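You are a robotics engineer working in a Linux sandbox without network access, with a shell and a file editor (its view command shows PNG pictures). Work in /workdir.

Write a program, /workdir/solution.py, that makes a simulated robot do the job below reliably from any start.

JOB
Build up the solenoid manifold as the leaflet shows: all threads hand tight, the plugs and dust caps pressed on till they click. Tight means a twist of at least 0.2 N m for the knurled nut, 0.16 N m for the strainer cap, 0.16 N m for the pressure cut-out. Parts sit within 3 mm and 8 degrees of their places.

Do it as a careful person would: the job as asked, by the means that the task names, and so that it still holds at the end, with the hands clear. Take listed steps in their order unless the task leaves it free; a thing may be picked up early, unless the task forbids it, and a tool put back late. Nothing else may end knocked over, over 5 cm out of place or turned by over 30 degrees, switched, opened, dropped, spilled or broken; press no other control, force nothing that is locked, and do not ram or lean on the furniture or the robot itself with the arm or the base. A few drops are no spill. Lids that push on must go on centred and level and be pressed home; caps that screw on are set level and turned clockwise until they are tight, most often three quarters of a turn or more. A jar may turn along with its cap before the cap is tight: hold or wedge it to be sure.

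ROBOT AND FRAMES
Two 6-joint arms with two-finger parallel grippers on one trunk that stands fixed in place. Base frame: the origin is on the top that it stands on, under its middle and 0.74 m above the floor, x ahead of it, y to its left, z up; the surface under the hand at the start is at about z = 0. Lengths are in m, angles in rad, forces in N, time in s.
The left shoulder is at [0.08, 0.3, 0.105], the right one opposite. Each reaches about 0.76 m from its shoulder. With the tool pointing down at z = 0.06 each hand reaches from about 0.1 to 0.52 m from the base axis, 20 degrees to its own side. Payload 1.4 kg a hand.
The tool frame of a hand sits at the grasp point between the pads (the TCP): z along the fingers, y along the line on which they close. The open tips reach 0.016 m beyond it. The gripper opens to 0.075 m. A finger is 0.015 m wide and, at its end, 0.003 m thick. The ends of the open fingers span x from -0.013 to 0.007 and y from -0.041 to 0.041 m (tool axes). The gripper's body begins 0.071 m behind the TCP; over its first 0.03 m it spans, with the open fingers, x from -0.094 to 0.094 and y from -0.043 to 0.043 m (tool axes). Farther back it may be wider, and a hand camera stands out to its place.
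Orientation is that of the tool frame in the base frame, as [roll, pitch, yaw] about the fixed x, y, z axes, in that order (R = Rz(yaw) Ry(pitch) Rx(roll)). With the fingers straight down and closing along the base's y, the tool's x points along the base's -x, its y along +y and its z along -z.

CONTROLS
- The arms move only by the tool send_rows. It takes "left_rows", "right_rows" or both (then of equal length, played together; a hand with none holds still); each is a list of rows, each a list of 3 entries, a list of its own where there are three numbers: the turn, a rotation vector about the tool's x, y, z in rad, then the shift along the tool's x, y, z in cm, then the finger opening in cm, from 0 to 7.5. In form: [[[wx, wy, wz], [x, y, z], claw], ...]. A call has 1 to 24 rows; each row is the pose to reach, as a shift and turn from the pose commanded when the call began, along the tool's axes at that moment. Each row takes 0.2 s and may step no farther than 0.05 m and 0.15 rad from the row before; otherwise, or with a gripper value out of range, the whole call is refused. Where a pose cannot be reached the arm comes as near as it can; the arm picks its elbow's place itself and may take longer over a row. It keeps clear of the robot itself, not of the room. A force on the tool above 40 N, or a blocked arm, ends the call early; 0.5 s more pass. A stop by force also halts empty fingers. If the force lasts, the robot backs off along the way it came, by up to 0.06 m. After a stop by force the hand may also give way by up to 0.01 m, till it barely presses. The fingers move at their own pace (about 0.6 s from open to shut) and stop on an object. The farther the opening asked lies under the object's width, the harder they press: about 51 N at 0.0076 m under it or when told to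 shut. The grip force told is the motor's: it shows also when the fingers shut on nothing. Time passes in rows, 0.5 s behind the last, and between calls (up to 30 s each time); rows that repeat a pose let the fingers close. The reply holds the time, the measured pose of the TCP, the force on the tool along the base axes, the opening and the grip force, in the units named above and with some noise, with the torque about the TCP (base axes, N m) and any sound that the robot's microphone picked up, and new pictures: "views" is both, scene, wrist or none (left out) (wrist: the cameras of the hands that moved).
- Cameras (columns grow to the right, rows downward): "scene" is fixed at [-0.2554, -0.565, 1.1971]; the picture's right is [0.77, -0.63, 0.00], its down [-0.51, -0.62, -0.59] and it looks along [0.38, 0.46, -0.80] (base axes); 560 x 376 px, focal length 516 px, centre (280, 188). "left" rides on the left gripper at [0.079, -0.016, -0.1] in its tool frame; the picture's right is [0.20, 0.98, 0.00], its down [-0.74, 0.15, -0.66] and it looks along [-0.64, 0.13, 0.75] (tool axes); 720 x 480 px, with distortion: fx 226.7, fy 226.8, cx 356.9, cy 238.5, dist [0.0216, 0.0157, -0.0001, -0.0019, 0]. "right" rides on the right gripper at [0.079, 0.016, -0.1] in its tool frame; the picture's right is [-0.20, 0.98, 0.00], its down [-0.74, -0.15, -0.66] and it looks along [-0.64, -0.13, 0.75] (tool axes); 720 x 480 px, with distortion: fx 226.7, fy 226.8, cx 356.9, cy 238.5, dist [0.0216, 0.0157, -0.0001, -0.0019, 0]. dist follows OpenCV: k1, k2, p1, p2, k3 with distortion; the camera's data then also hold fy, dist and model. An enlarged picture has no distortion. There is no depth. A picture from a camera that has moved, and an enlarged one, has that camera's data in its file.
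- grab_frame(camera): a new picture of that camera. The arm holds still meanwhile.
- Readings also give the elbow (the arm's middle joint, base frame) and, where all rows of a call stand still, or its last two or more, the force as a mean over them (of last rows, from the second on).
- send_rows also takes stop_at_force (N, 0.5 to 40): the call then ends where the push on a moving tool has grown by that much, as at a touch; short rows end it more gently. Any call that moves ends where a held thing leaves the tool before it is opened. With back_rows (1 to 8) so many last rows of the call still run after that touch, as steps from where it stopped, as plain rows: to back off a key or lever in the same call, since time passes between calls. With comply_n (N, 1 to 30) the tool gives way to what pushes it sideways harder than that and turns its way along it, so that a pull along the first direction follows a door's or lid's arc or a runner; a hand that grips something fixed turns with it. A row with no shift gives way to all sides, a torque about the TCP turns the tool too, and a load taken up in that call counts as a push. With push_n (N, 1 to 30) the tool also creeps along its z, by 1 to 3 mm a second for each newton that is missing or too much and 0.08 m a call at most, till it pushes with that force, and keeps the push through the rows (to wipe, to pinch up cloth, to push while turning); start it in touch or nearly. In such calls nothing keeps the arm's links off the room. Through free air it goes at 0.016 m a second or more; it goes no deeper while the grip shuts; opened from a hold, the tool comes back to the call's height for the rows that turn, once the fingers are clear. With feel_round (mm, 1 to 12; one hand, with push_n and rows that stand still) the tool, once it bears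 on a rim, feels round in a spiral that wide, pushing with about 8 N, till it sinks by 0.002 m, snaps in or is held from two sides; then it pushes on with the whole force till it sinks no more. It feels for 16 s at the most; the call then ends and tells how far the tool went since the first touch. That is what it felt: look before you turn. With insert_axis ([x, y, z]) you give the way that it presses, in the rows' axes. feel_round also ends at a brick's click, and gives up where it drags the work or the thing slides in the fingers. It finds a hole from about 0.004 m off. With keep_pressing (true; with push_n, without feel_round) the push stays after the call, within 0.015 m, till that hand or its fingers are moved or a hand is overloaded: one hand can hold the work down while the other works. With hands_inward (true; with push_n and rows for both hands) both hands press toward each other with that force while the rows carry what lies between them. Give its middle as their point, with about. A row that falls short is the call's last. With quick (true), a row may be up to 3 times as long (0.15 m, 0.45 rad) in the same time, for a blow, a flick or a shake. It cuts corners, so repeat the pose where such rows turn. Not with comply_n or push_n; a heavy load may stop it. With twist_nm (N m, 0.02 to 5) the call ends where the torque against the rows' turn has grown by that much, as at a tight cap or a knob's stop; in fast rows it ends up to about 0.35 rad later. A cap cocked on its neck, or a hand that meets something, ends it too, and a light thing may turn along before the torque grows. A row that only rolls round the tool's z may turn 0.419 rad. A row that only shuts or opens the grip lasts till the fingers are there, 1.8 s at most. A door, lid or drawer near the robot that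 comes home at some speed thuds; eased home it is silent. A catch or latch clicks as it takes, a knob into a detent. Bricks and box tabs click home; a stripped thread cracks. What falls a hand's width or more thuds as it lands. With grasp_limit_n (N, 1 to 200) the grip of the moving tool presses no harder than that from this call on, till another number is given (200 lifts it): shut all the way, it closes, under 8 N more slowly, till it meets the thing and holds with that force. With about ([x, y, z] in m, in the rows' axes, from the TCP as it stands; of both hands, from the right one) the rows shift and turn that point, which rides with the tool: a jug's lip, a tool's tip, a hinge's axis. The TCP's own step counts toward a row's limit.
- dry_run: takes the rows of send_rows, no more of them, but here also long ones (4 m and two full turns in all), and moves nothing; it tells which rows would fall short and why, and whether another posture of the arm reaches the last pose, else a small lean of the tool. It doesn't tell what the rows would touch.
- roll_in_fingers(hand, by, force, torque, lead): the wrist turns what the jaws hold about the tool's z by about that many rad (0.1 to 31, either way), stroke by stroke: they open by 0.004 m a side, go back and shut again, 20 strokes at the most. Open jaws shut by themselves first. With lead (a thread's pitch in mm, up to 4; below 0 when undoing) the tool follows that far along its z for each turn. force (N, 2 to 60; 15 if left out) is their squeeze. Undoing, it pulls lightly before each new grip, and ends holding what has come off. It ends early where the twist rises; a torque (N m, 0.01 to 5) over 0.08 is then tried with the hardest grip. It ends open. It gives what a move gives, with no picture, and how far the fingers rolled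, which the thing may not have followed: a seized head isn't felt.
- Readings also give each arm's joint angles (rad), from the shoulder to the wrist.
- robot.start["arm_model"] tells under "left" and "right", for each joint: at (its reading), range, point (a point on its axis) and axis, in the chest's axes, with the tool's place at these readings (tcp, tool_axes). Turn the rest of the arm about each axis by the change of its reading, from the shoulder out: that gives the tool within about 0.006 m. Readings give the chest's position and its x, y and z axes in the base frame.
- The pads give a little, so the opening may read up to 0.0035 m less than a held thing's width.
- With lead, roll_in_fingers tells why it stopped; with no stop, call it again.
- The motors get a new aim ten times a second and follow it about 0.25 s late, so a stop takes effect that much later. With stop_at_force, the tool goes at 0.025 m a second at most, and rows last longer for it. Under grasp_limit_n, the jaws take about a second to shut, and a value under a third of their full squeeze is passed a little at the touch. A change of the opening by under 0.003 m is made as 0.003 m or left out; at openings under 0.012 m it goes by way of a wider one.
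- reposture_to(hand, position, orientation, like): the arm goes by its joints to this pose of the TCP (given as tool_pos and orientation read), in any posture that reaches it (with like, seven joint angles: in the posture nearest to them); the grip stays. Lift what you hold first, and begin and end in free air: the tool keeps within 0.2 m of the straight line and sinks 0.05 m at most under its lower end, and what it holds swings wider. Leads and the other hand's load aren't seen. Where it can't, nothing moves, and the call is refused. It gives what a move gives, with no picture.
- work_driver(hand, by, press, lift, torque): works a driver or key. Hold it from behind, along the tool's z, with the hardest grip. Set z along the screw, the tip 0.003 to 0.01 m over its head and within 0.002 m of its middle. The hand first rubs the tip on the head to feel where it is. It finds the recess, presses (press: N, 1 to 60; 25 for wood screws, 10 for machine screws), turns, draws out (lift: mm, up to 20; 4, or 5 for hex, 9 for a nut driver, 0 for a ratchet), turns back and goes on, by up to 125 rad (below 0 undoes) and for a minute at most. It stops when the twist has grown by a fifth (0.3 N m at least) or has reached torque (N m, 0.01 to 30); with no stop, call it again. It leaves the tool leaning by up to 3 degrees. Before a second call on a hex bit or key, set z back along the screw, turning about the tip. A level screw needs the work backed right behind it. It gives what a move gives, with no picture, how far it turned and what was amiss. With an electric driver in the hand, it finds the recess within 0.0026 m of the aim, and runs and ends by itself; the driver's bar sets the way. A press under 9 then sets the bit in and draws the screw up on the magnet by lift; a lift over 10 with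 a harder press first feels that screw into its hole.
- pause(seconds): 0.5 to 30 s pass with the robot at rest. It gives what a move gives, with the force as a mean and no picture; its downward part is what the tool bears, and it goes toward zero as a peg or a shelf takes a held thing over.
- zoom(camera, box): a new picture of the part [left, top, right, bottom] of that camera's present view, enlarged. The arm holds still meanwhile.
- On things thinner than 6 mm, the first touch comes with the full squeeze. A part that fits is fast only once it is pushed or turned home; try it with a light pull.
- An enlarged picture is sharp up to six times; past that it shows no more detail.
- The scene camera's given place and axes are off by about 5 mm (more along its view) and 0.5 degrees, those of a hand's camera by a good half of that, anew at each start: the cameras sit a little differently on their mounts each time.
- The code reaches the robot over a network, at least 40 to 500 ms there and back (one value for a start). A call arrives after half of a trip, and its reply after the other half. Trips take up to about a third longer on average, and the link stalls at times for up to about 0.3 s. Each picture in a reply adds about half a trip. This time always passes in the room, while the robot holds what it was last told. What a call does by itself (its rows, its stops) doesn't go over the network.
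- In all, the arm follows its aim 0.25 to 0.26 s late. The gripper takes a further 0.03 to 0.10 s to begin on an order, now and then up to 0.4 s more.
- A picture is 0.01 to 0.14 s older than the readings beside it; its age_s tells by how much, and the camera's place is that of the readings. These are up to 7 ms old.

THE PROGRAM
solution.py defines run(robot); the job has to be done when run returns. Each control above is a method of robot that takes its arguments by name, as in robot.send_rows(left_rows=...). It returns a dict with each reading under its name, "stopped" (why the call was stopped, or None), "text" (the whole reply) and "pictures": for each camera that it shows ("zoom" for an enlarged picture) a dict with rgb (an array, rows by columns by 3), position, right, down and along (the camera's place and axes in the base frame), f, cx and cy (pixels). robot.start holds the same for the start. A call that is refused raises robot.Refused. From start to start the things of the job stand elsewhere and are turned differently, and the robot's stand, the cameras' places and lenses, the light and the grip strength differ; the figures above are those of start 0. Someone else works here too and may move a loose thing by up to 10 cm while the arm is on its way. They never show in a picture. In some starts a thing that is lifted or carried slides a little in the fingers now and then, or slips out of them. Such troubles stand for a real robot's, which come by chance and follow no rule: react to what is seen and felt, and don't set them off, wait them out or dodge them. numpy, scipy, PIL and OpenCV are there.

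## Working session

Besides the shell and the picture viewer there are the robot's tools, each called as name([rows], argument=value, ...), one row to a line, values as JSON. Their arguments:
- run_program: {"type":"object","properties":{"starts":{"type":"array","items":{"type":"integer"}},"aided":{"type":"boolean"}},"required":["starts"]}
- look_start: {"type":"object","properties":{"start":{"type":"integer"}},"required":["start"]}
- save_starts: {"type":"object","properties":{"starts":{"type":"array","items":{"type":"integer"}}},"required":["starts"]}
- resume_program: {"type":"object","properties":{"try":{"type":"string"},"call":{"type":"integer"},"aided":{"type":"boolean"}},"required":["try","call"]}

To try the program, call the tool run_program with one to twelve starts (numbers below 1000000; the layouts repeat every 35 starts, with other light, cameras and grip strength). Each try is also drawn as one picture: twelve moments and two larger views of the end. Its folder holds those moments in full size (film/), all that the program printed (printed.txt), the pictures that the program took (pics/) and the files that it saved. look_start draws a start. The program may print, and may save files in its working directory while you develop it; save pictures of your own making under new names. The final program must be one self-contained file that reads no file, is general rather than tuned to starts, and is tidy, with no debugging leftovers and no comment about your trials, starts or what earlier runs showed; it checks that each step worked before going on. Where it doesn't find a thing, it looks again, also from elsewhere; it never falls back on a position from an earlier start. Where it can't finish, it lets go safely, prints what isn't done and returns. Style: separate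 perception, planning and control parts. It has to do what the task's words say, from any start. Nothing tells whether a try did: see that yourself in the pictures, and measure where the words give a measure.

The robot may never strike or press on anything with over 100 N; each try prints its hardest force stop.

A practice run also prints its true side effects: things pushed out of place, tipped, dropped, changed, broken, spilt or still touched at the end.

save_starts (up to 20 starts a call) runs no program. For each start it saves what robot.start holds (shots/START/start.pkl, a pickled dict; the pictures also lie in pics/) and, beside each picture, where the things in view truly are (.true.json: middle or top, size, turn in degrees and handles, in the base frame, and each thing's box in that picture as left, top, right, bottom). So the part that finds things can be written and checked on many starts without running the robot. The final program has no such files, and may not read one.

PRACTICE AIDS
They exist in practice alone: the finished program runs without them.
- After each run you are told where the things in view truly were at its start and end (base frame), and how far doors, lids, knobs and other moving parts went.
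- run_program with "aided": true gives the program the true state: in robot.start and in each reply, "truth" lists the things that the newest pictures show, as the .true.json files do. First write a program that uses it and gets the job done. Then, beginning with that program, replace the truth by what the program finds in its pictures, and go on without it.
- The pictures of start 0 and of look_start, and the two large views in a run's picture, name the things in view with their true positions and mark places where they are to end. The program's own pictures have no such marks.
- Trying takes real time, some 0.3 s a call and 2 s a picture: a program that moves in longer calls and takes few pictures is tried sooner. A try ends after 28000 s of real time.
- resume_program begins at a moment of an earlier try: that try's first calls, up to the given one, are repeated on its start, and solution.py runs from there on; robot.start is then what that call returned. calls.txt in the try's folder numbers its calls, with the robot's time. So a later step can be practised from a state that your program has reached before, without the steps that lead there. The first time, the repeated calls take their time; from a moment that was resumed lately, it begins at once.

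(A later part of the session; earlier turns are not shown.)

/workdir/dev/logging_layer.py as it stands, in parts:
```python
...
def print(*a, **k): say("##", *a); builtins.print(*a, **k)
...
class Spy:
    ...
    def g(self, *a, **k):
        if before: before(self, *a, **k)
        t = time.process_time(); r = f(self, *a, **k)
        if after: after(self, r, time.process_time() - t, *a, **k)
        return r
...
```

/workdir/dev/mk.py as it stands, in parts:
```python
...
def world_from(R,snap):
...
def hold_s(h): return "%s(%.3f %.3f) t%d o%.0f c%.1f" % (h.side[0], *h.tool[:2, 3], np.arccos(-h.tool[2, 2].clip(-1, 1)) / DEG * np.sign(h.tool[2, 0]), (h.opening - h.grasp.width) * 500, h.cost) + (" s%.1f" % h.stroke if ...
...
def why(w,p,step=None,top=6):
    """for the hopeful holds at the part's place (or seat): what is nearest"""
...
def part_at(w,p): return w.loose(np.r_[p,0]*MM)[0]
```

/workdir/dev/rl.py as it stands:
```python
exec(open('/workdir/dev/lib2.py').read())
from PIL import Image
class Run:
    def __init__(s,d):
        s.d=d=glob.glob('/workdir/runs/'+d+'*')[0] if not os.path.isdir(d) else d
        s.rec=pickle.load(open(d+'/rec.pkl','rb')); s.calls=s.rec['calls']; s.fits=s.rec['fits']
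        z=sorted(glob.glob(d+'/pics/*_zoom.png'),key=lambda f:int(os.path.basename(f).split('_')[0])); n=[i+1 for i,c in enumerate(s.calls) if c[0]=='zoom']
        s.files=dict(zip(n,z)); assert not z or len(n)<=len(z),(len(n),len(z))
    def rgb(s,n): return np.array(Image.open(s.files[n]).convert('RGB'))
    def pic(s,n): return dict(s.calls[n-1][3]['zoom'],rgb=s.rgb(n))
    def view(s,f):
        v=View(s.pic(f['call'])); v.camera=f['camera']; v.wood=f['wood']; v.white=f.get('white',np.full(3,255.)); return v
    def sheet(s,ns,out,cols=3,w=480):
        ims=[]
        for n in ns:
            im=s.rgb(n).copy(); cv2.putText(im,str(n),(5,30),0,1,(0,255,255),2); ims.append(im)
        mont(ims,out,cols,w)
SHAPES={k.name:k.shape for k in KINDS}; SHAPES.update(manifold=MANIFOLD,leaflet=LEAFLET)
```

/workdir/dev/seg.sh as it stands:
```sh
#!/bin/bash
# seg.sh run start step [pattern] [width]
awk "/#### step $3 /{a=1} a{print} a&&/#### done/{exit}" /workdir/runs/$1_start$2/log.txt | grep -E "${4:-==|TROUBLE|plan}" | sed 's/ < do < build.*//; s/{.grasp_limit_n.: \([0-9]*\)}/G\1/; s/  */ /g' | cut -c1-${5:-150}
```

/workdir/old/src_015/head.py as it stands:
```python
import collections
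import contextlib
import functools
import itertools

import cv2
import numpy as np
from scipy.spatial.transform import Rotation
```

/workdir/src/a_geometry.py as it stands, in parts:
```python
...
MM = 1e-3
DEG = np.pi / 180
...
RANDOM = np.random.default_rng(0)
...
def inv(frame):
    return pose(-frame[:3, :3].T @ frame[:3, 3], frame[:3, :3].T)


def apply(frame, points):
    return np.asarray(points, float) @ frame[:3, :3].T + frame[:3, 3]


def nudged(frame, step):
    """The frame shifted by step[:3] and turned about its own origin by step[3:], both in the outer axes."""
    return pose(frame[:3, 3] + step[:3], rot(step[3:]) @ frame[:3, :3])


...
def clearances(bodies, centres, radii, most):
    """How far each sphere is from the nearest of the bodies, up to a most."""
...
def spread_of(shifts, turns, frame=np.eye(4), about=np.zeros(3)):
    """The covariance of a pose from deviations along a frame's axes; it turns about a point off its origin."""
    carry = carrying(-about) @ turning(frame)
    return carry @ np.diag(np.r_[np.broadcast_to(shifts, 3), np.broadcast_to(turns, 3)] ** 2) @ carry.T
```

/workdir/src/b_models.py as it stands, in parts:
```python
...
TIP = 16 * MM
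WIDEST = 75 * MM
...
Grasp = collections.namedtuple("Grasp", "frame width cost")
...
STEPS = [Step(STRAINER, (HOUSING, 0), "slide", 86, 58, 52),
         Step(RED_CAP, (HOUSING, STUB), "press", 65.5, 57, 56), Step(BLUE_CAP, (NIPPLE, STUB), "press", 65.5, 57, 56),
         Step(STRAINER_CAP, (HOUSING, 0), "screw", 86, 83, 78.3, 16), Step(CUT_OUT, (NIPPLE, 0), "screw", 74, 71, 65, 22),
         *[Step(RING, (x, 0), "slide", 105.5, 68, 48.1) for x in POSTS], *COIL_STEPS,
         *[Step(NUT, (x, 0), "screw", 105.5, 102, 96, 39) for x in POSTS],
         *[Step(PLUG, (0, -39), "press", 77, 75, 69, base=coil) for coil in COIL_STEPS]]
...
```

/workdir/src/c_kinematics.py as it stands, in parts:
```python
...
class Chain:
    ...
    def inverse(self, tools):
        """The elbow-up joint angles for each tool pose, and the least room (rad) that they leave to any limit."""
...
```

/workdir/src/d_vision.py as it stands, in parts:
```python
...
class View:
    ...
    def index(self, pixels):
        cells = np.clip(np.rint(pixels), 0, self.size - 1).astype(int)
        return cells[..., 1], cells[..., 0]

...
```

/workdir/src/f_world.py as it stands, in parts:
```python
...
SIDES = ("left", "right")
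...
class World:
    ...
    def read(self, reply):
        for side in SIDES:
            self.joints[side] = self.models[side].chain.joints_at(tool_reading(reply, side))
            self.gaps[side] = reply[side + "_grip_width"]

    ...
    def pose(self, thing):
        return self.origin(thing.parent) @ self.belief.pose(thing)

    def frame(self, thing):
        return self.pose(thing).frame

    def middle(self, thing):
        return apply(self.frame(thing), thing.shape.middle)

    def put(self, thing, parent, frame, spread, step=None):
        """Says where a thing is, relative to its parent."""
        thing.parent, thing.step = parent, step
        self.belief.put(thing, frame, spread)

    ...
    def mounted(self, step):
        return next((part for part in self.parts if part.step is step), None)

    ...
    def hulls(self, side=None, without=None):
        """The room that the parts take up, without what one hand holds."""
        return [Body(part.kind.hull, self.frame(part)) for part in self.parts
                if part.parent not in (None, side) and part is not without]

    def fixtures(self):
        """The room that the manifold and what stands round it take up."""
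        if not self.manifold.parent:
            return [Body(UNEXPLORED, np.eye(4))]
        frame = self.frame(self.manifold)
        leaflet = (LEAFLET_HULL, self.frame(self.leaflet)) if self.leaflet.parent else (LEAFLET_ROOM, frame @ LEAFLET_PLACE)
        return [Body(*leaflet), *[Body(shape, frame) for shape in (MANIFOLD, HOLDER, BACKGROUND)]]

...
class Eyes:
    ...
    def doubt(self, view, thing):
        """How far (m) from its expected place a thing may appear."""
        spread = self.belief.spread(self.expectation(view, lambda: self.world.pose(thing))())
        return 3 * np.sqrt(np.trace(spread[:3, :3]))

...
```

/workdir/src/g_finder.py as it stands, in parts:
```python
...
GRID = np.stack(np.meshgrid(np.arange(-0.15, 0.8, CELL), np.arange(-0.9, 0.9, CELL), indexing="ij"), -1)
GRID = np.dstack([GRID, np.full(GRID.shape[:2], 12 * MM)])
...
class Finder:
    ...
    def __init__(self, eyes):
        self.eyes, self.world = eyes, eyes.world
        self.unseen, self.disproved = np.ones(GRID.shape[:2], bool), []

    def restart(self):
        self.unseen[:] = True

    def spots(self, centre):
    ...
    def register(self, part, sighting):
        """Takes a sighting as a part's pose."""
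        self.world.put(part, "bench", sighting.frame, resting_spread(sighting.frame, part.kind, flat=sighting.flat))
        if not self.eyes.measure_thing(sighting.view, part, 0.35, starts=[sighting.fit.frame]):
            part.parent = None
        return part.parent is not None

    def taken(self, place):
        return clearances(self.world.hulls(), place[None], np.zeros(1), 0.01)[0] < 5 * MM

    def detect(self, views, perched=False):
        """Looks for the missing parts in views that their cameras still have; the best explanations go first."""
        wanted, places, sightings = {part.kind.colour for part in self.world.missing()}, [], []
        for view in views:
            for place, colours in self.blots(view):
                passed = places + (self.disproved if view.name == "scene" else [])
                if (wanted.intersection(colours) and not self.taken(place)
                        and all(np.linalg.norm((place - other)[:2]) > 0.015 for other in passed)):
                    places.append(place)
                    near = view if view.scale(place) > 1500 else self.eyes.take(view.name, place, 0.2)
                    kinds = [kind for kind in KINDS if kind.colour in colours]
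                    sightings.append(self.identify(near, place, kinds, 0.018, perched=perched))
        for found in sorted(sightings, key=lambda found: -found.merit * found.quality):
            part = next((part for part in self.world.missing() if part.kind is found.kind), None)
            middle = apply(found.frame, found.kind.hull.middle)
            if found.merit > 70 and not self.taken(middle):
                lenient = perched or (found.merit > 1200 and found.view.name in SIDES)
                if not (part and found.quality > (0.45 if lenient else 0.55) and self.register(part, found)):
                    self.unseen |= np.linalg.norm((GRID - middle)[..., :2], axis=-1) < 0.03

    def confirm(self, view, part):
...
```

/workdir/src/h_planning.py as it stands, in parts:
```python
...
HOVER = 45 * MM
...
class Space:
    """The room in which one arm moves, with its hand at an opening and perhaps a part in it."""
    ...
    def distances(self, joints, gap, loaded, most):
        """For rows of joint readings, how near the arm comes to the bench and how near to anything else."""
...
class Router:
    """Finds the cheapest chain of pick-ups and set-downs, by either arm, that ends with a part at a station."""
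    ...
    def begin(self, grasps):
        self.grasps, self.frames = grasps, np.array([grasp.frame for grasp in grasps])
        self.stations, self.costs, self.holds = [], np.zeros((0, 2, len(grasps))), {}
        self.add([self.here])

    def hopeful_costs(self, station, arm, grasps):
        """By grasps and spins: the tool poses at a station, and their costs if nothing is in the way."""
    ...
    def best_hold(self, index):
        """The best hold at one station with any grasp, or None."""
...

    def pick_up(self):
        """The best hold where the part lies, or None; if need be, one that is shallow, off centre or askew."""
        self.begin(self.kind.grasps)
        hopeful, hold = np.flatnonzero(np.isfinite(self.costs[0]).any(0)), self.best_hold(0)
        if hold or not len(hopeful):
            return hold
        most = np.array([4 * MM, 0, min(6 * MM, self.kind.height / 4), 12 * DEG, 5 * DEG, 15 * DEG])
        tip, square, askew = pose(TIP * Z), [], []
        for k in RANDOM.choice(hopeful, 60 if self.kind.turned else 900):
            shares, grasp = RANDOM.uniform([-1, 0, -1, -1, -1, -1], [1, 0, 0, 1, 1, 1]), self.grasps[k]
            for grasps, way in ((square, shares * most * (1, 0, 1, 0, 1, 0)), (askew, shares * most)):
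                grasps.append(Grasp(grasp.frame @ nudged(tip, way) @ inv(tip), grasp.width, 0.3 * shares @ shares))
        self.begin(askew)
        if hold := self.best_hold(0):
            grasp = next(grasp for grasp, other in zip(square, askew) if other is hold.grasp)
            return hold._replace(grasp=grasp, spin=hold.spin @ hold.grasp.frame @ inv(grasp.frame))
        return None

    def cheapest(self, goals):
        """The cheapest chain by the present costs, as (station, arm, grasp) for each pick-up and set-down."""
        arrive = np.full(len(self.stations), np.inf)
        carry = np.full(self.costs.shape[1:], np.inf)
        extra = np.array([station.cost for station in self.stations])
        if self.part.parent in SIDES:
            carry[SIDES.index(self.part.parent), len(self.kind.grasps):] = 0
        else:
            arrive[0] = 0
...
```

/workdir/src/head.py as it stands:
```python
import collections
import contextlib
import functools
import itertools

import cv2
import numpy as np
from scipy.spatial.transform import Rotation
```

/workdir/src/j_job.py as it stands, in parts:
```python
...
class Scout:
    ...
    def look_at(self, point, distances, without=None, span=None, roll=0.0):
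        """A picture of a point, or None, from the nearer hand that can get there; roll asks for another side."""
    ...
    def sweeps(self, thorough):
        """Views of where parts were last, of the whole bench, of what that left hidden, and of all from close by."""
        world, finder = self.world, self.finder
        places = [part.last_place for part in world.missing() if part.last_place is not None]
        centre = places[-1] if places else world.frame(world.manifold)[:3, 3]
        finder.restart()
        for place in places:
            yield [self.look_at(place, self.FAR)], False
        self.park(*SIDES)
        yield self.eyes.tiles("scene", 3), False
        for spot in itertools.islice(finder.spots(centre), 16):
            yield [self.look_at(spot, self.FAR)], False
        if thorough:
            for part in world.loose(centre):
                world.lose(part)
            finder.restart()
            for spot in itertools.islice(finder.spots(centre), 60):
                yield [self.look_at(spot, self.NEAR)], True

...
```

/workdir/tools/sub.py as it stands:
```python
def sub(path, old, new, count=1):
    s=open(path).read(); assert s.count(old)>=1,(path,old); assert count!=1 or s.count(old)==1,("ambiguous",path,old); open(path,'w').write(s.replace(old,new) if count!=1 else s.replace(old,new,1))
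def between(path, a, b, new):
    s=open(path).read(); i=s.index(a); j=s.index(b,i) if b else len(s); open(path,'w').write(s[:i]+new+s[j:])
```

```bash
cd /workdir && dev/seg.sh 039 150 5 "==|TROUBLE|plan" 170 | head -50; grep -h "out of reach" runs/039_start{150,159}/log.txt | grep send | cut -c1-420 | sed 's/gap.*T \[[^]]*\]//' | head -12
```

```text
== clear coil plug [ 298.9 -194.2 12.5] 549s
 plan coil plug cpu 3.5 r(0.300 -0.201) t0 o9 c1.4 | r(0.243 -0.315) t0 o9 c0.6
== inspect coil plug [ 298.9 -194.2 12.5] 549s
 plan coil plug cpu 3.5 r(0.301 -0.202) t0 o9 c0.9 | r(0.243 -0.315) t0 o9 c0.6
== grasp coil plug [ 299.3 -195.5 12.5] 567s
 plan coil plug cpu 2.8 r(0.243 -0.315) t0 o9 c0.3
== carry coil plug [ 297.9 -196.1 53.6] 593s
== set_down coil plug [ 248.2 -312.2 58.3] 600s
 plan pressure cut-out cpu 3.4 r(0.221 -0.134) t-45 o9 c4.6 | r(0.222 -0.098) t45 o9 c1.2 | r(0.227 -0.103) t-7 o9 c0.2 | r(0.377 -0.240) t-7 o4 c1.4 s2.7
== inspect pressure cut-out [ 231.1 -121. 13.4] 608s
 plan pressure cut-out cpu 3.3 r(0.219 -0.133) t-44 o9 c4.8 | r(0.222 -0.098) t45 o9 c1.2 | r(0.227 -0.103) t-7 o9 c0.2 | r(0.377 -0.240) t-7 o4 c1.4 s2.7
== grasp pressure cut-out [ 229.4 -120.9 13.5] 615s
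!! TROUBLE the arm fell short < send < follow < glide < settle < grasp < bring
 plan pressure cut-out cpu 3.6 r(0.218 -0.135) t-44 o9 c4.8 | r(0.223 -0.097) t45 o9 c1.2 | r(0.228 -0.102) t0 o9 c0.2 | r(0.377 -0.239) t0 o4 c1.4 s2.7
== inspect pressure cut-out [ 228.1 -122.3 13.5] 630s
 plan pressure cut-out cpu 4.0 r(0.219 -0.136) t-44 o9 c5.1 | r(0.223 -0.097) t45 o9 c1.2 | r(0.228 -0.102) t0 o9 c0.2 | r(0.377 -0.239) t0 o4 c1.4 s2.7
== grasp pressure cut-out [ 229.6 -123.4 13.4] 636s
!! TROUBLE the arm fell short < send < follow < glide < correct < settle < grasp < bring
!! TROUBLE the arm fell short < send < follow < glide < rise < grasp < bring
 plan pressure cut-out cpu 3.8 r(0.223 -0.129) t0 o9 c1.0 | r(0.207 -0.069) t0 o9 c0.3 | r(0.207 -0.076) t-44 o5 c1.2 | r(0.223 -0.097) t45 o9 c1.2 | r(0.228 -0.102) t0 o
== inspect pressure cut-out [ 228.8 -122.4 13.4] 655s
 plan pressure cut-out cpu 4.0 r(0.223 -0.129) t0 o9 c0.4 | r(0.228 -0.111) t0 o9 c0.3 | r(0.228 -0.118) t-44 o9 c1.0 | r(0.223 -0.097) t45 o9 c1.2 | r(0.228 -0.102) t0 o
== grasp pressure cut-out [ 228.5 -122.2 13.4] 662s
 plan pressure cut-out cpu 3.9 r(0.228 -0.111) t0 o9 c0.3 | r(0.228 -0.118) t-44 o9 c1.0 | r(0.223 -0.097) t45 o9 c1.2 | r(0.228 -0.102) t0 o9 c0.1 | r(0.377 -0.239) t0 o
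== carry pressure cut-out [ 228.8 -124.9 52.9] 685s
== set_down pressure cut-out [228.4 -99.6 60. ] 691s
 plan pressure cut-out cpu 3.9 r(0.228 -0.118) t-44 o9 c1.7 | r(0.201 -0.077) t45 o9 c1.4 | r(0.207 -0.081) t0 o9 c0.1 | r(0.377 -0.239) t0 o4 c1.4 s2.7
== inspect pressure cut-out [ 228. -102. 13.4] 700s
 plan pressure cut-out cpu 4.0 r(0.229 -0.118) t-45 o9 c1.5 | r(0.201 -0.077) t45 o9 c1.4 | r(0.207 -0.081) t0 o9 c0.2 | r(0.377 -0.239) t0 o4 c1.4 s2.7
== grasp pressure cut-out [ 228.9 -102.2 13.4] 706s
 plan pressure cut-out cpu 4.1 r(0.201 -0.078) t45 o9 c1.4 | r(0.207 -0.081) t0 o9 c0.2 | r(0.377 -0.239) t0 o4 c1.4 s2.7
== carry pressure cut-out [ 226.8 -105.8 52.8] 730s
== set_down pressure cut-out [205.3 -78.7 66.8] 739s
 plan pressure cut-out cpu 0.1 r(0.207 -0.081) t0 o9 c1.0 | r(0.377 -0.239) t0 o4 c1.4 s2.7
== inspect pressure cut-out [207. -81. 23.] 748s
 plan pressure cut-out cpu 0.0 r(0.210 -0.083) t0 o9 c0.4 | r(0.377 -0.239) t0 o4 c1.4 s2.7
== grasp pressure cut-out [210.2 -82.5 23. ] 751s
 plan pressure cut-out cpu 0.0 r(0.377 -0.239) t0 o4 c1.4 s2.7
== carry pressure cut-out [210.7 -83.1 63.3] 768s
== fit_on pressure cut-out [ 375.8 -237.4 114.8] 772s
!! TROUBLE stopped in row 21 (right hand): the torque grew by the amount asked; the commanded pose is now the m < send < follow < stroke < screw < fit_on
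== looks_seated pressure cut-out [ 377. -238.9 88. ] 921s
[317 627s] send r 6    right hand out of reach, approached as far as the arm can: row 1 (row 1: the arm would meet the robot's body; short by 0.005 m and 0.0 rad)
[329 652s] send r 3    right hand out of reach, approached as far as the arm can: row 1 (row 1: the arm would meet the robot's body; short by 0.004 m and 0.017 rad)
[331 655s] send r 6    right hand out of reach, approached as far as the arm can: row 1 (row 1: the arm would meet the robot's body; short by 0.007 m and 0.0 rad)
[390 792s] send l 6    left hand out of reach, approached as far as the arm can: row 3 (row 3: the arm would meet the robot's body; short by 0.01 m and 0.0 rad)
[395 802s] send l 6    left hand out of reach, approached as far as the arm can: row 2 (row 2: the arm would meet the robot's body; short by 0.003 m and 0.0 rad)
[401 820s] send l 6    left hand out of reach, approached as far as the arm can: row 2 (row 2: the arm would meet the robot's body; short by 0.004 m and 0.0 rad)
[406 831s] send l 6    left hand out of reach, approached as far as the arm can: row 3 (row 3: the arm would meet the robot's body; short by 0.009 m and 0.0 rad)
[980 2067s] send l 5    left hand out of reach, approached as far as the arm can: row 3 (row 3: the arm would meet the robot's body; short by 0.012 m and 0.0 rad)
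[985 2074s] send l 5    left hand out of reach, approached as far as the arm can: row 3 (row 3: the arm would meet the robot's body; short by 0.007 m and 0.0 rad)
[990 2084s] send l 6    left hand out of reach, approached as far as the arm can: row 4 (row 4: the arm would meet the robot's body; short by 0.009 m and 0.0 rad)
```

```bash
cd /workdir && for d in runs/027_* runs/033_* runs/038_* runs/039_*; do m=$(grep -m1 "== searched" $d/log.txt); [ "$m" != "== searched; missing []" ] && echo $d $m; done; echo; awk '/== searched/{exit} {print}' runs/039_start140/log.txt | grep -E "cand.*plug|send|zoom" | cut -c1-110 | awk '/cand/{print; next} /zoom/{z=$0}' | tail -40; cat dev/cand_stats.py
```

```text
runs/027_start3 == searched; missing ['knurled nut']
runs/038_start108 == searched; missing ['seal ring']
runs/039_start140 == searched; missing ['coil plug']

    cand 35 [243. 105.] coil plug up [1. 0. 0.] m670 q0.81  cpu 1.6
    cand 47 [369.  63.] coil plug up [ 0.  0. -1.] m39 q0.00  cpu 0.3
    cand 51 [180. -84.] coil plug up [1. 0. 0.] m630 q0.80  cpu 1.3
    cand 60 [345.  30.] coil plug up [1. 0. 0.] m385 q0.55  cpu 4.8
    cand 78 [339.  66.] coil plug up [ 0. -1.  0.] m144 q-0.15  cpu 4.2
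    cand 85 [348.  30.] coil plug up [1. 0. 0.] m394 q0.47  cpu 4.9
    cand 86 [363.  84.] coil plug up [0. 0. 1.] m12 q0.00  cpu 0.3
    cand 87 [348.  -6.] coil plug up [-1.  0.  1.] m334 q0.18 LEAN cpu 4.9
    cand 88 [333.  -3.] coil plug up [1. 0. 0.] m321 q0.19 LEAN cpu 4.9
    cand 89 [381. 159.] coil plug up [0. 0. 1.] m-48 q0.00  cpu 0.3
    cand 119 [348.  30.] coil plug up [1. 0. 0.] m410 q0.51  cpu 5.1
    cand 123 [345.  -3.] coil plug up [1. 0. 0.] m402 q0.27 LEAN cpu 5.1
    cand 124 [363.  84.] coil plug up [0. 0. 1.] m10 q0.00  cpu 0.3
exec(open('/workdir/dev/mk.py').read())
rows=[]
for d in sorted(sum((glob.glob('/workdir/runs/'+a+'_start*') for a in sys.argv[1:]),[])):
    if not os.path.exists(d+'/rec.pkl'): continue
    rec=pickle.load(open(d+'/rec.pkl','rb')); calls=rec['calls']
    for S in rec['sights']:
        if S['merit']<70 or not 0.25<S['quality']<0.62: continue
        K=KB[S['kind']]; m=apply(S['frame'],K.hull.middle); best=1
        for c in calls[max(S['call']-12,0):S['call']+12]:
            T=c[2].get('truth') or []; T=T.get('things',[]) if isinstance(T,dict) else T
            for t in T:
                if (t['name'] in S['kind'] or t['name']=='valve coil' and S['kind'].endswith(' coil')) and 'centre' in t: best=min(best,np.linalg.norm((t['centre']-m)[:2]))
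        rows.append((S['kind'],calls[S['call']-1][1].get('camera')=='scene',best<0.02,S['merit'],S['quality'],os.path.basename(d),S['call'],S['flat']))
for k in sorted({r[0] for r in rows}):
    for ok in (False,True):
        L=[r for r in rows if r[0]==k and r[2]==ok and (not ok or r[4]<0.55)]
        print(k,'TRUE' if ok else 'false',len(L),' '.join('%d/%.2f%s%s'%(r[3],r[4],'s'*r[1],'L'*(not r[7])) for r in sorted(L,key=lambda r:-r[4]*min(r[3],400))[:16]))
```

```bash
cd /workdir && cat dev/lib2.py | head -20 && cat > dev/t140.py <<'E'
exec(open('/workdir/dev/mk.py').read())
import time
R=Run('039_start140'); w=world_from(R,R.rec['end'])
p=part_at(w,(348,30)); print(p.kind.name, apply(inv(w.frame(w.manifold)),w.middle(p))/MM)
why(w,p)
r=Router(w,p); hopeful=np.flatnonzero(np.isfinite(r.costs[0]).any(0))
most = np.array([4 * MM, 0, 6 * MM, 12 * DEG, 5 * DEG, 15 * DEG]); tip=pose(TIP*Z)
def room(ks,sh):
    G=[Grasp(p.kind.grasps[k].frame@nudged(tip,s*most)@inv(tip),p.kind.grasps[k].width,0) for k,s in zip(ks,sh)]
    r.begin(G); out=np.full((2,len(G)),-1.)
    W=np.array([g.width for g in G])
    for arm in range(2):
        sp=r.spaces[arm]
        for wd in set(W):
            m=np.isfinite(r.costs[0,arm])&(W==wd)
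            if m.any():
                T=r.here.frame@r.frames[m]
                out[arm,m]=np.min([sp.distances(sp.model.inverse(pose(h*Z)@T)[0],wd+6*MM,False,0.012)[1] for h in np.linspace(0,HOVER,5)],0)
    return out.max(0)
t=time.time(); ks=RANDOM.choice(hopeful,900); sh=RANDOM.uniform([-1, 0, -1, -1, -1, -1], [1, 0, 0, 1, 1, 1],(900,6))
for it in range(5):
    o=room(ks,sh); i=np.argsort(-o); print(it,'%.1fs'%(time.time()-t),(o[i[:12]]/MM).round(1),ks[i[:12]])
    i=np.repeat(i[:20],10); ks=ks[i]; sh=np.clip(sh[i]+RANDOM.normal(size=(200,6))*0.25,[-1, 0, -1, -1, -1, -1], [1, 0, 0, 1, 1, 1])
E
python3 dev/t140.py
```

```text
import sys,pickle,time,json,glob,os
sys.path.insert(0,'/workdir/tools')
from mont import mont
for _f in ['src/head.py']+sorted(glob.glob('src/[a-z]_*.py',root_dir='/workdir')): exec(compile(open('/workdir/'+_f).read(),_f,'exec'))
exec(open('/workdir/dev/ba1.py').read())
coil plug [118.547   39.4719  20.5192]
coil plug [355.  48.  21.] hopeful 32
   l w36 tilt 0 J [0.66 0.61 1.39 1.14 1.56 0.65] apart -12.4 above 16.6 ('blue dust cap', 0)
   l w36 tilt 8 J [0.62 0.73 1.23 1.29 1.48 0.61] apart -12.7 above 15.8 ('blue dust cap', 0)
   l w36 tilt -7 J [0.69 0.51 1.53 1.   1.64 0.68] apart -13.7 above 15.8 ('blue dust cap', 0)
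   r w36 tilt -7 J [0.83 0.77 1.11 1.16 1.62 0.79] apart -13.8 above 15.9 ('blue dust cap', 0)
   r w38 tilt -15 J [ 0.84  0.67  1.29  0.98  1.34 -0.75] apart -15.1 above 13.2 ('pressure cut-out', 1)
   l w38 tilt 0 J [ 0.8   0.64  1.35  1.15  1.55 -0.78] apart -15.4 above 14.6 ('pressure cut-out', 0)
0 3.3s [ 1.5  0.8 -0.5 -0.8 -1.  -2.3 -2.4 -2.4 -2.4 -2.5 -3.  -3. ] [155 155 126 127 154 130 155 128 126 129 128 128]
1 3.9s [2.  2.  1.9 1.7 1.  1.  1.  0.8 0.7 0.6 0.6 0.6] [155 155 155 155 154 155 155 154 154 127 126 127]
2 4.5s [3.  2.9 2.2 2.2 2.  1.9 1.9 1.9 1.8 1.8 1.8 1.6] [155 155 155 155 155 155 155 155 155 155 155 154]
3 5.2s [2.9 2.9 2.8 2.7 2.7 2.6 2.6 2.5 2.5 2.5 2.5 2.5] [155 155 155 155 155 155 155 155 155 155 155 155]
4 5.8s [3.  2.9 2.9 2.8 2.8 2.8 2.8 2.7 2.6 2.6 2.6 2.6] [155 155 155 155 155 155 155 155 155 155 155 155]
```

```bash
cd /workdir && cp -r src /tmp/src_039 && cat src/a_geometry.py | sed -n 1,110p && cat src/c_kinematics.py | sed -n 1,79p
```

```text
# =====================================================================================================================
# Geometry: poses are 4 x 4 matrices, lengths are in metres unless a name or a docstring says otherwise
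# =====================================================================================================================

MM = 1e-3
DEG = np.pi / 180
X, Y, Z = np.eye(3)
RANDOM = np.random.default_rng(0)


def rot(vector):
    return cv2.Rodrigues(np.asarray(vector, float))[0]


def rotvec(matrix):
    return Rotation.from_matrix(matrix[:3, :3]).as_rotvec()


def pose(position=(0, 0, 0), turn=(0, 0, 0)):
    """A pose from a position and a rotation, which is a vector or a matrix."""
    result = np.eye(4)
    result[:3, :3] = turn if np.ndim(turn) == 2 else rot(turn)
    result[:3, 3] = position
    return result


def inv(frame):
    return pose(-frame[:3, :3].T @ frame[:3, 3], frame[:3, :3].T)


def apply(frame, points):
    return np.asarray(points, float) @ frame[:3, :3].T + frame[:3, 3]


def nudged(frame, step):
    """The frame shifted by step[:3] and turned about its own origin by step[3:], both in the outer axes."""
    return pose(frame[:3, 3] + step[:3], rot(step[3:]) @ frame[:3, :3])


def shifted(frame, shift):
    return pose(frame[:3, 3] + shift, frame[:3, :3])


def difference(to, start):
    """The step with which nudged() takes one frame to the other."""
    return np.r_[to[:3, 3] - start[:3, 3], rotvec(to[:3, :3] @ start[:3, :3].T)]


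def separation(one, other):
    """How far apart two frames are: the distance and the angle."""
    return np.linalg.norm(difference(one, other).reshape(2, 3), axis=1)


def unit(vectors):
    return vectors / (np.linalg.norm(vectors, axis=-1, keepdims=True) + 1e-12)


def heading(vector):
    return np.arctan2(vector[1], vector[0])


def turn_between(a, b):
    """The shortest rotation vector that takes direction a to direction b."""
    axis = np.cross(a, b)
    return unit(axis) * np.arctan2(np.linalg.norm(axis), np.dot(a, b))


class Solid:
    """A convex body lofted through rings of corners, with one colour class."""

    def __init__(self, rings, colour, sharp=True):
        rings = np.asarray(rings, float)
        count, sides = rings.shape[:2]
        self.colour, self.sharp, self.rings = colour, sharp, rings
        self.corners = rings.reshape(-1, 3)
        self.middle = (self.corners.min(0) + self.corners.max(0)) / 2
        self.half = np.ptp(self.corners, axis=0) / 2
        self.radius = np.linalg.norm(self.corners - self.middle, axis=1).max()
        ahead = np.roll(rings, -1, axis=1)
        walls = np.cross(ahead[1:] - rings[:-1], rings[1:] - ahead[:-1]).reshape(-1, 3)
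        caps = [np.cross(ring, np.roll(ring, -1, axis=0)).sum(0) for ring in (rings[0], rings[-1])]
        spots = np.r_[(rings[:-1] + rings[1:] + ahead[:-1] + ahead[1:]).reshape(-1, 3) / 4, rings[[0, -1]].mean(1)]
        normals = unit(np.r_[walls, caps])
        self.normals = normals * np.sign(((spots - self.corners.mean(0)) * normals).sum(1))[:, None]
        self.offsets = (self.normals * spots).sum(1)
        index = np.arange(count * sides).reshape(count, sides)
        foot, top = np.full((1, sides), len(walls)), np.full((1, sides), len(walls) + 1)
        self.edges = np.r_[np.c_[index.ravel(), np.roll(index, -1, 1).ravel()],
                           np.c_[index[:-1].ravel(), index[1:].ravel()]]
        self.faces = np.r_[np.c_[np.r_[foot, index[:-1]].ravel(), np.r_[index[:-1], top].ravel()],
                           np.c_[index[:-1].ravel(), np.roll(index[:-1], 1, 1).ravel()]]
        self.creases = (self.normals[self.faces[:, 0]] * self.normals[self.faces[:, 1]]).sum(1) < np.cos(28 * DEG)

    def moved(self, frame):
        return Solid(apply(frame, self.rings), self.colour, self.sharp)

    def outline(self, eye):
        """The edges that can show from a viewpoint: creases with a face toward it, and the silhouette."""
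        facing = (self.normals @ eye > self.offsets)[self.faces]
        return np.flatnonzero((facing[:, 0] != facing[:, 1]) | (self.creases & facing.any(1)))

    def hit(self, eye, rays):
        """Which unit rays from the eye meet the body, how far off, and on which face."""
        toward = self.middle - eye
        along = rays @ toward
        near = np.flatnonzero((along > 0) & (toward @ toward - along ** 2 < self.radius ** 2))
        rate = rays[near] @ self.normals.T
        reach = (self.offsets - 1e-5 - self.normals @ eye) / np.where(np.abs(rate) < 1e-9, 1e-9, rate)
        entries = np.where(rate < 0, reach, -np.inf)
        entry = entries.max(1, initial=-np.inf)
# =====================================================================================================================
# Kinematics
# =====================================================================================================================

REAL_JOINTS = [0, 1, 3, 4, 5, 6]
UPRIGHT = np.array([0, 0, 0, 0, np.pi / 2, 0])


class Chain:
    """One arm's joints: a turntable, three parallel pitch joints, a yaw joint and a roll joint."""

    def __init__(self, model, chest):
        self.limits = np.array(model["range"])[REAL_JOINTS]
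        self.at = np.array(model["at"])[REAL_JOINTS]
        self.points = np.array(model["point"])[REAL_JOINTS] + chest
        self.axes = unit(np.array(model["axis"])[REAL_JOINTS])
        self.tool = pose(model["tcp"] + chest, Rotation.from_matrix(np.transpose(model["tool_axes"])).as_matrix())
        links = self.links(UPRIGHT[None])[0]
        self.points = np.array([apply(link, point) for link, point in zip(links, self.points)])
        self.axes = np.round([link[:3, :3] @ axis for link, axis in zip(links, self.axes)])
        self.tool = pose((links[5] @ self.tool)[:3, 3])
        self.at, self.base = UPRIGHT, self.points[0, :2]
        self.wrist = np.array([self.points[5, 0], self.base[1], self.points[4, 2]])

    def links(self, joints):
        """For each row of joint angles, how each of the six links has moved from the model's posture."""
        moved, result = np.eye(4), []
        for point, axis, angle in zip(self.points, self.axes, (joints - self.at).T):
            cross = np.cross(np.eye(3), axis)
            step = np.tile(np.eye(4), (len(joints), 1, 1))
            step[:, :3, :3] += np.sin(angle)[:, None, None] * cross + (1 - np.cos(angle))[:, None, None] * (cross @ cross)
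            step[:, :3, 3] = point - step[:, :3, :3] @ point
            moved = moved @ step
            result.append(moved)
        return np.stack(result, 1)

    def forward(self, joints):
        tools = self.links(np.atleast_2d(joints))[:, 5] @ self.tool
        return tools if np.ndim(joints) == 2 else tools[0]

    def lines(self, joints):
        """A point on each joint's axis, the axes, and the tool's pose."""
        links = self.links(joints[None])[0]
        points = np.einsum("kij,kj->ki", links[:, :3, :3], self.points) + links[:, :3, 3]
        return points, np.einsum("kij,kj->ki", links[:, :3, :3], self.axes), links[5] @ self.tool

    def jacobian(self, joints):
        points, axes, tool = self.lines(joints)
        return np.r_[np.cross(axes, tool[:3, 3] - points).T, axes.T]

    def inverse(self, tools):
        """The elbow-up joint angles for each tool pose, and the least room (rad) that they leave to any limit."""
        tools = np.reshape(tools, (-1, 4, 4))
        turn = tools[:, :3, :3]
        wrist = tools[:, :3, 3] + turn @ (self.wrist - self.tool[:3, 3]) - np.r_[self.base, 0]
        bearing = np.arctan2(wrist[:, 1], wrist[:, 0])
        local = Rotation.from_rotvec(-bearing[:, None] * Z).as_matrix() @ turn
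        pitch = np.arctan2(local[:, 0, 2], local[:, 2, 2])
        pitch = (pitch + np.pi / 2) % (2 * np.pi) - np.pi / 2
        yaw, roll = -np.arcsin(np.clip(local[:, 1, 2], -1, 1)), np.arctan2(local[:, 1, 0], local[:, 1, 1])
        flat = self.points[:, 2] + 1j * (self.points[:, 0] - self.base[0])
        upper, fore, hand = flat[2] - flat[1], flat[3] - flat[2], self.wrist[2] - flat[3].real
        span = wrist[:, 2] + 1j * np.hypot(wrist[:, 0], wrist[:, 1]) - hand * np.exp(1j * pitch) - flat[1]
        cosine = (abs(span) ** 2 - abs(upper) ** 2 - abs(fore) ** 2) / (2 * abs(upper) * abs(fore))
        bend = np.arccos(np.clip(cosine, -1, 1))
        elbow = bend - np.angle(fore / upper)
        shoulder = np.angle(span / (upper + fore * np.exp(1j * elbow)))
        joints = UPRIGHT + np.c_[bearing, shoulder, elbow, pitch - shoulder - elbow, yaw, roll] * self.axes.sum(1)
        return joints, np.minimum(self.room(joints), np.where(cosine < 1, bend - 0.35, -1))

    def room(self, joints):
        return np.minimum(joints - self.limits[:, 0], self.limits[:, 1] - joints).min(-1)

    def joints_at(self, tool):
        return self.inverse(tool)[0][0]


def tool_reading(reply, side):
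    return pose(reply[side + "_tool_pos"], Rotation.from_euler("xyz", reply[side + "_orientation"]).as_matrix())
```

```bash
cd /workdir && cat tools/sub.py && python3 - <<'E'
import sys; sys.path.insert(0,'tools')
from sub import *
between('src/h_planning.py','    def pick_up(self):','    def cheapest(self, goals):','''    def breed(self, arm, width):
        """Shallow or off-centre grasps of a width, each square and askew, bred for the room that the askew one has."""
        space, tip = Space(self.world, SIDES[arm], WIDEST, parked=True), pose(TIP * Z)
        most = np.array([4 * MM, 0, min(6 * MM, self.kind.height / 4), 12 * DEG, 5 * DEG, 15 * DEG])
        tools, costs = self.hopeful_costs(self.here, arm, [k for k, grasp in enumerate(self.grasps) if grasp.width == width])
        tools, lifts = tools[np.isfinite(costs)], np.array([pose(height * Z) for height in np.linspace(0, HOVER, 5)])
        shares = np.zeros((len(tools), 6))
        for scatter in (0.6, 0.3, 0.3, 0.2, 0.1) if len(tools) else ():
            parents = RANDOM.integers(len(tools), size=int(1000 * scatter))
            tools, shares = tools[parents], np.clip(RANDOM.normal(shares[parents], scatter), -1, (1, 1, 0, 1, 1, 1))
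            tried = tools @ np.array([nudged(tip, share * most) for share in shares]) @ inv(tip)
            joints, room = space.model.inverse(np.concatenate(lifts[:, None] @ tried))
            room = np.min([*space.distances(joints, width + 6 * MM, False, 0.012), 0.1 * (room - 0.015)], axis=0)
            best = np.argsort(0.3 * MM * (shares ** 2).sum(1) - room.reshape(len(lifts), -1).min(0))[:20]
            tools, shares = tools[best], shares[best]
        return [[Grasp(inv(self.here.frame) @ tool @ nudged(tip, share * most * free) @ inv(tip), width, 0.3 * share @ share)
                 for free in ((1, 0, 1, 0, 1, 0), 1)] for tool, share in zip(tools, shares)]

    def pick_up(self):
        """The best hold where the part lies, or None; if need be, one that is shallow, off centre or askew."""
        self.begin(self.kind.grasps)
        if hold := self.best_hold(0):
            return hold
        widths = sorted({grasp.width for grasp in self.grasps})
        if pairs := [pair for arm in range(2) for width in widths for pair in self.breed(arm, width)]:
            self.begin([askew for _, askew in pairs])
            if hold := self.best_hold(0):
                grasp = next(square for square, askew in pairs if askew is hold.grasp)
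                return hold._replace(grasp=grasp, spin=hold.spin @ hold.grasp.frame @ inv(grasp.frame))
        return None

''')
E
sed -n '/def pick_up/,/def cheapest/p' src/h_planning.py | tail -5
cat > dev/mc_plate.py <<'E'
exec(open('/workdir/dev/mk.py').read())
import re
old=open('/tmp/src_039/h_planning.py').read(); old=old[old.index('    def pick_up'):old.index('    def cheapest')]
exec('class Old(Router):\n'+old)
rng=np.random.default_rng(int(sys.argv[1])); out=[]
dirs=sorted(glob.glob('runs/039_start1[45][1-9]'))
for it in range(int(sys.argv[2])):
    d=dirs[rng.integers(len(dirs))]; R=Run(d); w=world_from(R,R.rec['end']); n=rng.integers(17); p=w.mounted(STEPS[n])
    for s in STEPS[n:]:
        q=w.mounted(s); q.parent=q.step=None
    M=w.frame(w.manifold); K=p.kind
    pts=np.concatenate([np.linspace(a,b,4) for s in K.hull.solids for a,b in s.corners[s.edges]]); pts=np.r_[pts,0.5*pts+0.5*K.hull.middle,[K.hull.middle]]
    for _ in range(500):
        f=M@pose(np.array([rng.uniform(-180,180),rng.uniform(-25,80),8.2])*MM,rng.uniform(0,6.28)*Z)@K.rests[rng.integers(len(K.rests))]
        if clearances([*w.hulls(),*w.fixtures()],apply(f,pts),np.zeros(len(pts)),0.01).min()>0: break
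    else: continue
    w.put(p,'bench',f,spread_of(1*MM,0.5*DEG))
    a=Router(w,p).best_hold(0)
    if a: res='plain'
    else:
        t=time.process_time(); o=Old(w,p).pick_up(); t1=time.process_time(); h=Router(w,p).pick_up(); t2=time.process_time()
        res='old %s %.0fs new %s %.0fs'%(o and hold_s(o),t1-t,h and hold_s(h),t2-t1)
    print(d[-3:],n+1,K.name,(apply(inv(M),w.middle(p))/MM).round()[:2],'up',f[2,:3].round()+0,res,flush=True)
E
(timeout 550 python3 dev/mc_plate.py 1 40 > /tmp/mc1.txt 2>&1 &) ; timeout 550 python3 dev/mc_plate.py 2 40 > /tmp/mc2.txt 2>&1; sleep 5; cat /tmp/mc1.txt /tmp/mc2.txt | grep -c plain;  cat /tmp/mc1.txt /tmp/mc2.txt | grep -v plain | sed 's/([^)]*)//g; s/  */ /g'
```

```text
def sub(path, old, new, count=1):
    s=open(path).read(); assert s.count(old)>=1,(path,old); assert count!=1 or s.count(old)==1,("ambiguous",path,old); open(path,'w').write(s.replace(old,new) if count!=1 else s.replace(old,new,1))
def between(path, a, b, new):
    s=open(path).read(); i=s.index(a); j=s.index(b,i) if b else len(s); open(path,'w').write(s[:i]+new+s[j:])
                grasp = next(square for square, askew in pairs if askew is hold.grasp)
                return hold._replace(grasp=grasp, spin=hold.spin @ hold.grasp.frame @ inv(grasp.frame))
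        return None

    def cheapest(self, goals):
49
153 9 blue coil [-28. 62.] up [1. 0. 0.] old l t4 o3 c3.9 10s new l t4 o3 c3.7 15s
152 9 blue coil [-97. 63.] up [1. 0. 0.] old l t4 o3 c4.3 10s new l t4 o3 c4.1 14s
152 3 blue dust cap [-43. 28.] up [1. 0. 0.] old None 4s new None 9s
153 8 seal ring [130. 52.] up [1. 0. 0.] old None 4s new r t-22 o3 c4.7 18s
155 8 seal ring [-111. 31.] up [1. 0. 0.] old None 5s new l t-23 o3 c5.8 20s
152 16 coil plug [111. 58.] up [1. 0. 0.] old l t-15 o3 c2.9 13s new l t-5 o3 c2.9 26s
154 7 seal ring [22. 40.] up [1. 0. 0.] old r t23 o3 c8.6 5s new r t-30 o3 c8.9 18s
152 15 coil plug [-116. 41.] up [ 0. 0. -1.] old l t-10 o3 c3.8 13s new l t-12 o3 c3.6 17s
148 15 coil plug [-43. 46.] up [1. 0. 0.] old l t-36 o5 c7.0 16s new l t-36 o3 c5.4 44s
155 9 blue coil [175. 18.] up [0. 0. 1.] old r t10 o5 c2.5 8s new r t23 o5 c2.5 17s
155 9 blue coil [-119. 54.] up [ 0. 0. -1.] old None 9s new None 17s
152 16 coil plug [-31. 47.] up [0. 0. 1.] old l t5 o3 c3.3 12s new l t1 o3 c3.0 20s
159 7 seal ring [33. 28.] up [1. 0. 0.] old None 4s new l t-21 o3 c6.2 21s
154 4 strainer cap [36. 31.] up [0. 0. 1.] old r t14 o3 c5.2 21s new r t5 o3 c2.7 29s
159 15 coil plug [-98. 56.] up [-1. 0. 0.] old l t14 o3 c2.9 12s new l t8 o3 c2.7 18s
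159 14 knurled nut [-111. 33.] up [1. 0. 0.] old l t22 o3 c6.8 4s new l t-17 o3 c5.3 10s
148 10 green coil [-83. 50.] up [ 0. 0. -1.] old None 12s new None 16s
158 16 coil plug [122. 45.] up [-1. 0. 0.] old None 14s new r t8 o3 c4.3 19s
148 16 coil plug [112. 42.] up [ 0. -1. 0.] old r t-12 o3 c2.8 13s new r t-17 o3 c3.7 29s
155 3 blue dust cap [25. 30.] up [ 0. 0. -1.] old l t-7 o3 c3.9 22s new l t-7 o3 c3.4 32s
154 3 blue dust cap [-125. 19.] up [1. 0. 0.] old None 5s new None 17s
158 1 mesh strainer [-17. 67.] up [1. 0. 0.] old r t16 o9 c4.7 3s new r t-5 o9 c3.2 16s
143 10 green coil [-94. 75.] up [-1. 0. 0.] old l t-7 o9 c1.4 1s new l t-15 o9 c1.6 17s
158 10 green coil [-179. 54.] up [ 0. 0. -1.] old None 11s new None 15s
155 8 seal ring [15. 26.] up [0. 0. 1.] old None 20s new None 30s
154 17 coil plug [-32. 59.] up [-1. 0. 0.] old l t9 o3 c2.7 13s new l t7 o3 c2.9 42s
151 13 knurled nut [101. 38.] up [0. 0. 1.] old l t8 o3 c3.6 20s new l t3 o3 c3.1 36s
```

```bash
cd /workdir && python3 dev/cand_stats.py 038 039 2>&1 | cut -c1-200; for d in runs/027_start3 runs/038_start108; do echo $d; grep -E "== search|#### step" $d/log.txt | cut -c1-100 | grep -B1 -A0 "search" | grep -v "^--" | head -12; done
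```

```text
blue coil false 0 
blue coil TRUE 0 
blue dust cap false 2 520/0.60 175/0.31
blue dust cap TRUE 0 
coil plug false 10 342/0.43s 332/0.41sL 655/0.34L 551/0.29 358/0.31s 1464/0.26L 281/0.27s 70/0.38 70/0.34 85/0.27
coil plug TRUE 57 621/0.55L 743/0.55L 771/0.55 745/0.55 771/0.54 648/0.54L 770/0.54L 426/0.54 780/0.53 670/0.53sL 756/0.53L 757/0.53 385/0.55 748/0.53 445/0.52 761/0.52
green coil false 1 1202/0.60
green coil TRUE 0 
knurled nut false 2 200/0.47s 130/0.48s
knurled nut TRUE 8 300/0.45 235/0.41 209/0.45 168/0.47 201/0.38 180/0.35 126/0.33 101/0.28
mesh strainer false 13 302/0.47L 277/0.42sL 293/0.39 269/0.39sL 226/0.44L 211/0.46 203/0.44 269/0.31sL 253/0.27sL 138/0.42s 110/0.31 72/0.38s 78/0.33
mesh strainer TRUE 0 
pressure cut-out false 0 
pressure cut-out TRUE 7 707/0.55 739/0.53 733/0.53 407/0.53 817/0.49 907/0.45 120/0.54
red coil false 4 1084/0.61 1023/0.61 407/0.56 767/0.56
red coil TRUE 0 
seal ring false 20 298/0.52L 301/0.48 271/0.52L 248/0.51L 163/0.43sL 160/0.43sL 161/0.41sL 224/0.29 162/0.39sL 149/0.38 125/0.38sL 137/0.32 158/0.26 104/0.39L 101/0.33L 95/0.30
seal ring TRUE 33 401/0.50 350/0.50 350/0.49 485/0.42 350/0.47 345/0.47 349/0.47 349/0.46 347/0.46 348/0.46 389/0.41 347/0.45 474/0.39 344/0.45 347/0.45 344/0.45
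strainer cap false 1 864/0.27L
strainer cap TRUE 0 
runs/027_start3
== search {} ['mesh strainer', 'red dust cap', 'blue dust cap', 'strainer cap', 'pressure cut-out', 
== searched; missing ['knurled nut']
#### step 8 seal ring 909s
== search {} ['seal ring', 'knurled nut']
== searched; missing ['knurled nut']
#### step 14 knurled nut 1834s
== search {'thorough': True} ['knurled nut']
== searched; missing []
#### step 12 knurled nut 2676s
== search {} ['knurled nut']
== searched; missing ['knurled nut']
== search {'thorough': True} ['knurled nut']
runs/038_start108
== search {} ['mesh strainer', 'red dust cap', 'blue dust cap', 'strainer cap', 'pressure cut-out', 
== searched; missing ['seal ring']
#### step 8 seal ring 894s
== search {'thorough': True} ['seal ring']
== searched; missing []
== search {} ['seal ring']
== searched; missing ['seal ring']
== search {'thorough': True} ['seal ring']
== searched; missing ['knurled nut']
== search {} ['knurled nut']
== searched; missing []
```

```bash
cd /workdir && python3 - <<'E'
import sys; sys.path.insert(0,'tools')
from sub import *
g='src/g_finder.py'
sub(g,'''        self.unseen, self.disproved = np.ones(GRID.shape[:2], bool), []

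    def restart(self):
        self.unseen[:] = True
''','''        self.unseen, self.doubtful, self.disproved = np.ones(GRID.shape[:2], bool), [], []

    def restart(self):
        self.unseen[:], self.doubtful = True, []
''')
sub(g,'''                lenient = perched or (found.merit > 1200 and found.view.name in SIDES)
                if not (part and found.quality > (0.45 if lenient else 0.55) and self.register(part, found)):
                    self.unseen |= np.linalg.norm((GRID - middle)[..., :2], axis=-1) < 0.03
''','''                lenient = perched or (found.merit > 330 and found.view.name in SIDES)
                if not (part and found.quality > (0.45 if lenient else 0.55) and self.register(part, found)):
                    self.unseen |= np.linalg.norm((GRID - middle)[..., :2], axis=-1) < 0.03
                    self.doubtful.append((found.quality - 0.2 * (not part), middle))

    def doubtful_places(self):
        """Where something was seen that nearly passed as a missing part, the likeliest first."""
        places = []
        for quality, place in sorted(self.doubtful, key=lambda doubt: -doubt[0]):
            if quality > 0.2 and not self.taken(place) and all(np.linalg.norm(place - other) > 0.02 for other in places):
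                places.append(place)
        return places
''')
j='src/j_job.py'
sub(j,'''        """Views of where parts were last, of the whole bench, of what that left hidden, and of all from close by."""''',
'''        """Views of where parts were last, of the whole bench, of what is still hidden or in doubt, and of all from near."""''')
sub(j,'''            yield [self.look_at(spot, self.FAR)], False
        if thorough:''','''            yield [self.look_at(spot, self.FAR)], False
        for place in finder.doubtful_places()[:4]:
            yield [self.look_at(place, self.NEAR)], True
        if thorough:''')
E
grep -n "cand" runs/027_start3/log.txt | awk -F: '$1<2000' | grep -i "nut" | head -20 | cut -c1-110; grep -A400 "thorough" runs/027_start3/log.txt | grep -m3 "cand.*nut.*q0.[4-9]"; echo; awk '/== searched/{exit} {print}' runs/038_start108/log.txt | grep "cand.*ring" | cut -c1-100 | head -20;  grep -A400 "thorough" runs/038_start108/log.txt | grep -m3 "cand.*ring.*q0.[4-9]"
```

```text
86:    cand 42 [ 282. -285.] knurled nut up [0. 0. 1.] m538 q0.52  cpu 0.9
116:    cand 53 [192. 198.] knurled nut up [0. 0. 1.] m641 q0.62  cpu 0.6
166:    cand 76 [ 342. -174.] knurled nut up [0. 0. 1.] m585 q0.82  cpu 0.4
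168:    cand 77 [204. 159.] knurled nut up [0. 0. 1.] m191 q0.20  cpu 1.5
170:    cand 78 [324.  60.] knurled nut up [0. 0. 1.] m77 q0.03  cpu 1.4
172:    cand 79 [222. -81.] knurled nut up [1. 0. 0.] m32 q0.00  cpu 0.1
215:    cand 103 [ 282. -291.] knurled nut up [0. 0. 1.] m178 q0.52  cpu 1.0
238:    cand 116 [405. 219.] knurled nut up [0. 0. 1.] m32 q0.00  cpu 0.3
240:    cand 117 [237. -75.] knurled nut up [1. 0. 1.] m73 q-0.35 LEAN cpu 0.8
244:    cand 119 [399. 144.] knurled nut up [0. 0. 1.] m9 q0.00  cpu 0.3
252:    cand 123 [222. 165.] knurled nut up [0. 0. 1.] m171 q0.23  cpu 1.4
422:    cand 190 [ 255. -147.] knurled nut up [1. 0. 0.] m73 q-0.41 LEAN cpu 0.7
643:    cand 290 [ 276. -267.] knurled nut up [0. 0. 1.] m360 q0.54  cpu 0.6
645:    cand 291 [ 285. -300.] knurled nut up [0. 0. 1.] m326 q0.51  cpu 1.0
647:    cand 290 [261. -51.] knurled nut up [1. 0. 1.] m76 q-0.22 LEAN cpu 1.2
649:    cand 290 [282. -39.] knurled nut up [1. 0. 1.] m84 q-0.28 LEAN cpu 1.0
655:    cand 290 [306. -45.] knurled nut up [0. 0. 1.] m62 q-0.01  cpu 1.0
725:    cand 321 [264. -45.] knurled nut up [1. 0. 0.] m59 q0.00  cpu 0.3
1161:    cand 521 [ 282. -285.] knurled nut up [0. 0. 1.] m539 q0.55  cpu 0.8
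1503:    cand 657 [191. 197.] knurled nut up [0. 0. 1.] m567 q0.73  cpu 0.4
    cand 894 [ 276. -273.] knurled nut up [0. 0. 1.] m530 q0.52  cpu 1.0
    cand 933 [ 279. -285.] knurled nut up [0. 0. 1.] m287 q0.66  cpu 0.5
    cand 938 [ 280. -287.] knurled nut up [0. 0. 1.] m599 q0.82  cpu 0.3

    cand 29 [ 33. 861.] seal ring up [1. 0. 0.] m163 q0.39 LEAN cpu 1.0
    cand 48 [312. 585.] seal ring up [0. 0. 1.] m291 q0.88  cpu 0.5
    cand 64 [270. 450.] seal ring up [0. 0. 1.] m286 q0.89  cpu 0.7
    cand 112 [576. 462.] seal ring up [0. 0. 1.] m485 q0.42  cpu 1.1
    cand 137 [324. 132.] seal ring up [0. 0. 1.] m66 q0.17  cpu 2.6
    cand 148 [573.  75.] seal ring up [1. 0. 0.] m128 q-0.40 LEAN cpu 1.2
    cand 162 [327.  57.] seal ring up [0. 0. 1.] m49 q0.00  cpu 0.3
    cand 165 [-54. -63.] seal ring up [0. 0. 1.] m0 q0.00  cpu 0.1
    cand 543 [ 33. 867.] seal ring up [1. 0. 0.] m163 q0.43 LEAN cpu 1.3
    cand 678 [576. 462.] seal ring up [0. 0. 1.] m389 q0.41  cpu 0.7
    cand 687 [ 165. -420.] seal ring up [1. 0. 0.] m299 q0.52 LEAN cpu 1.8
```

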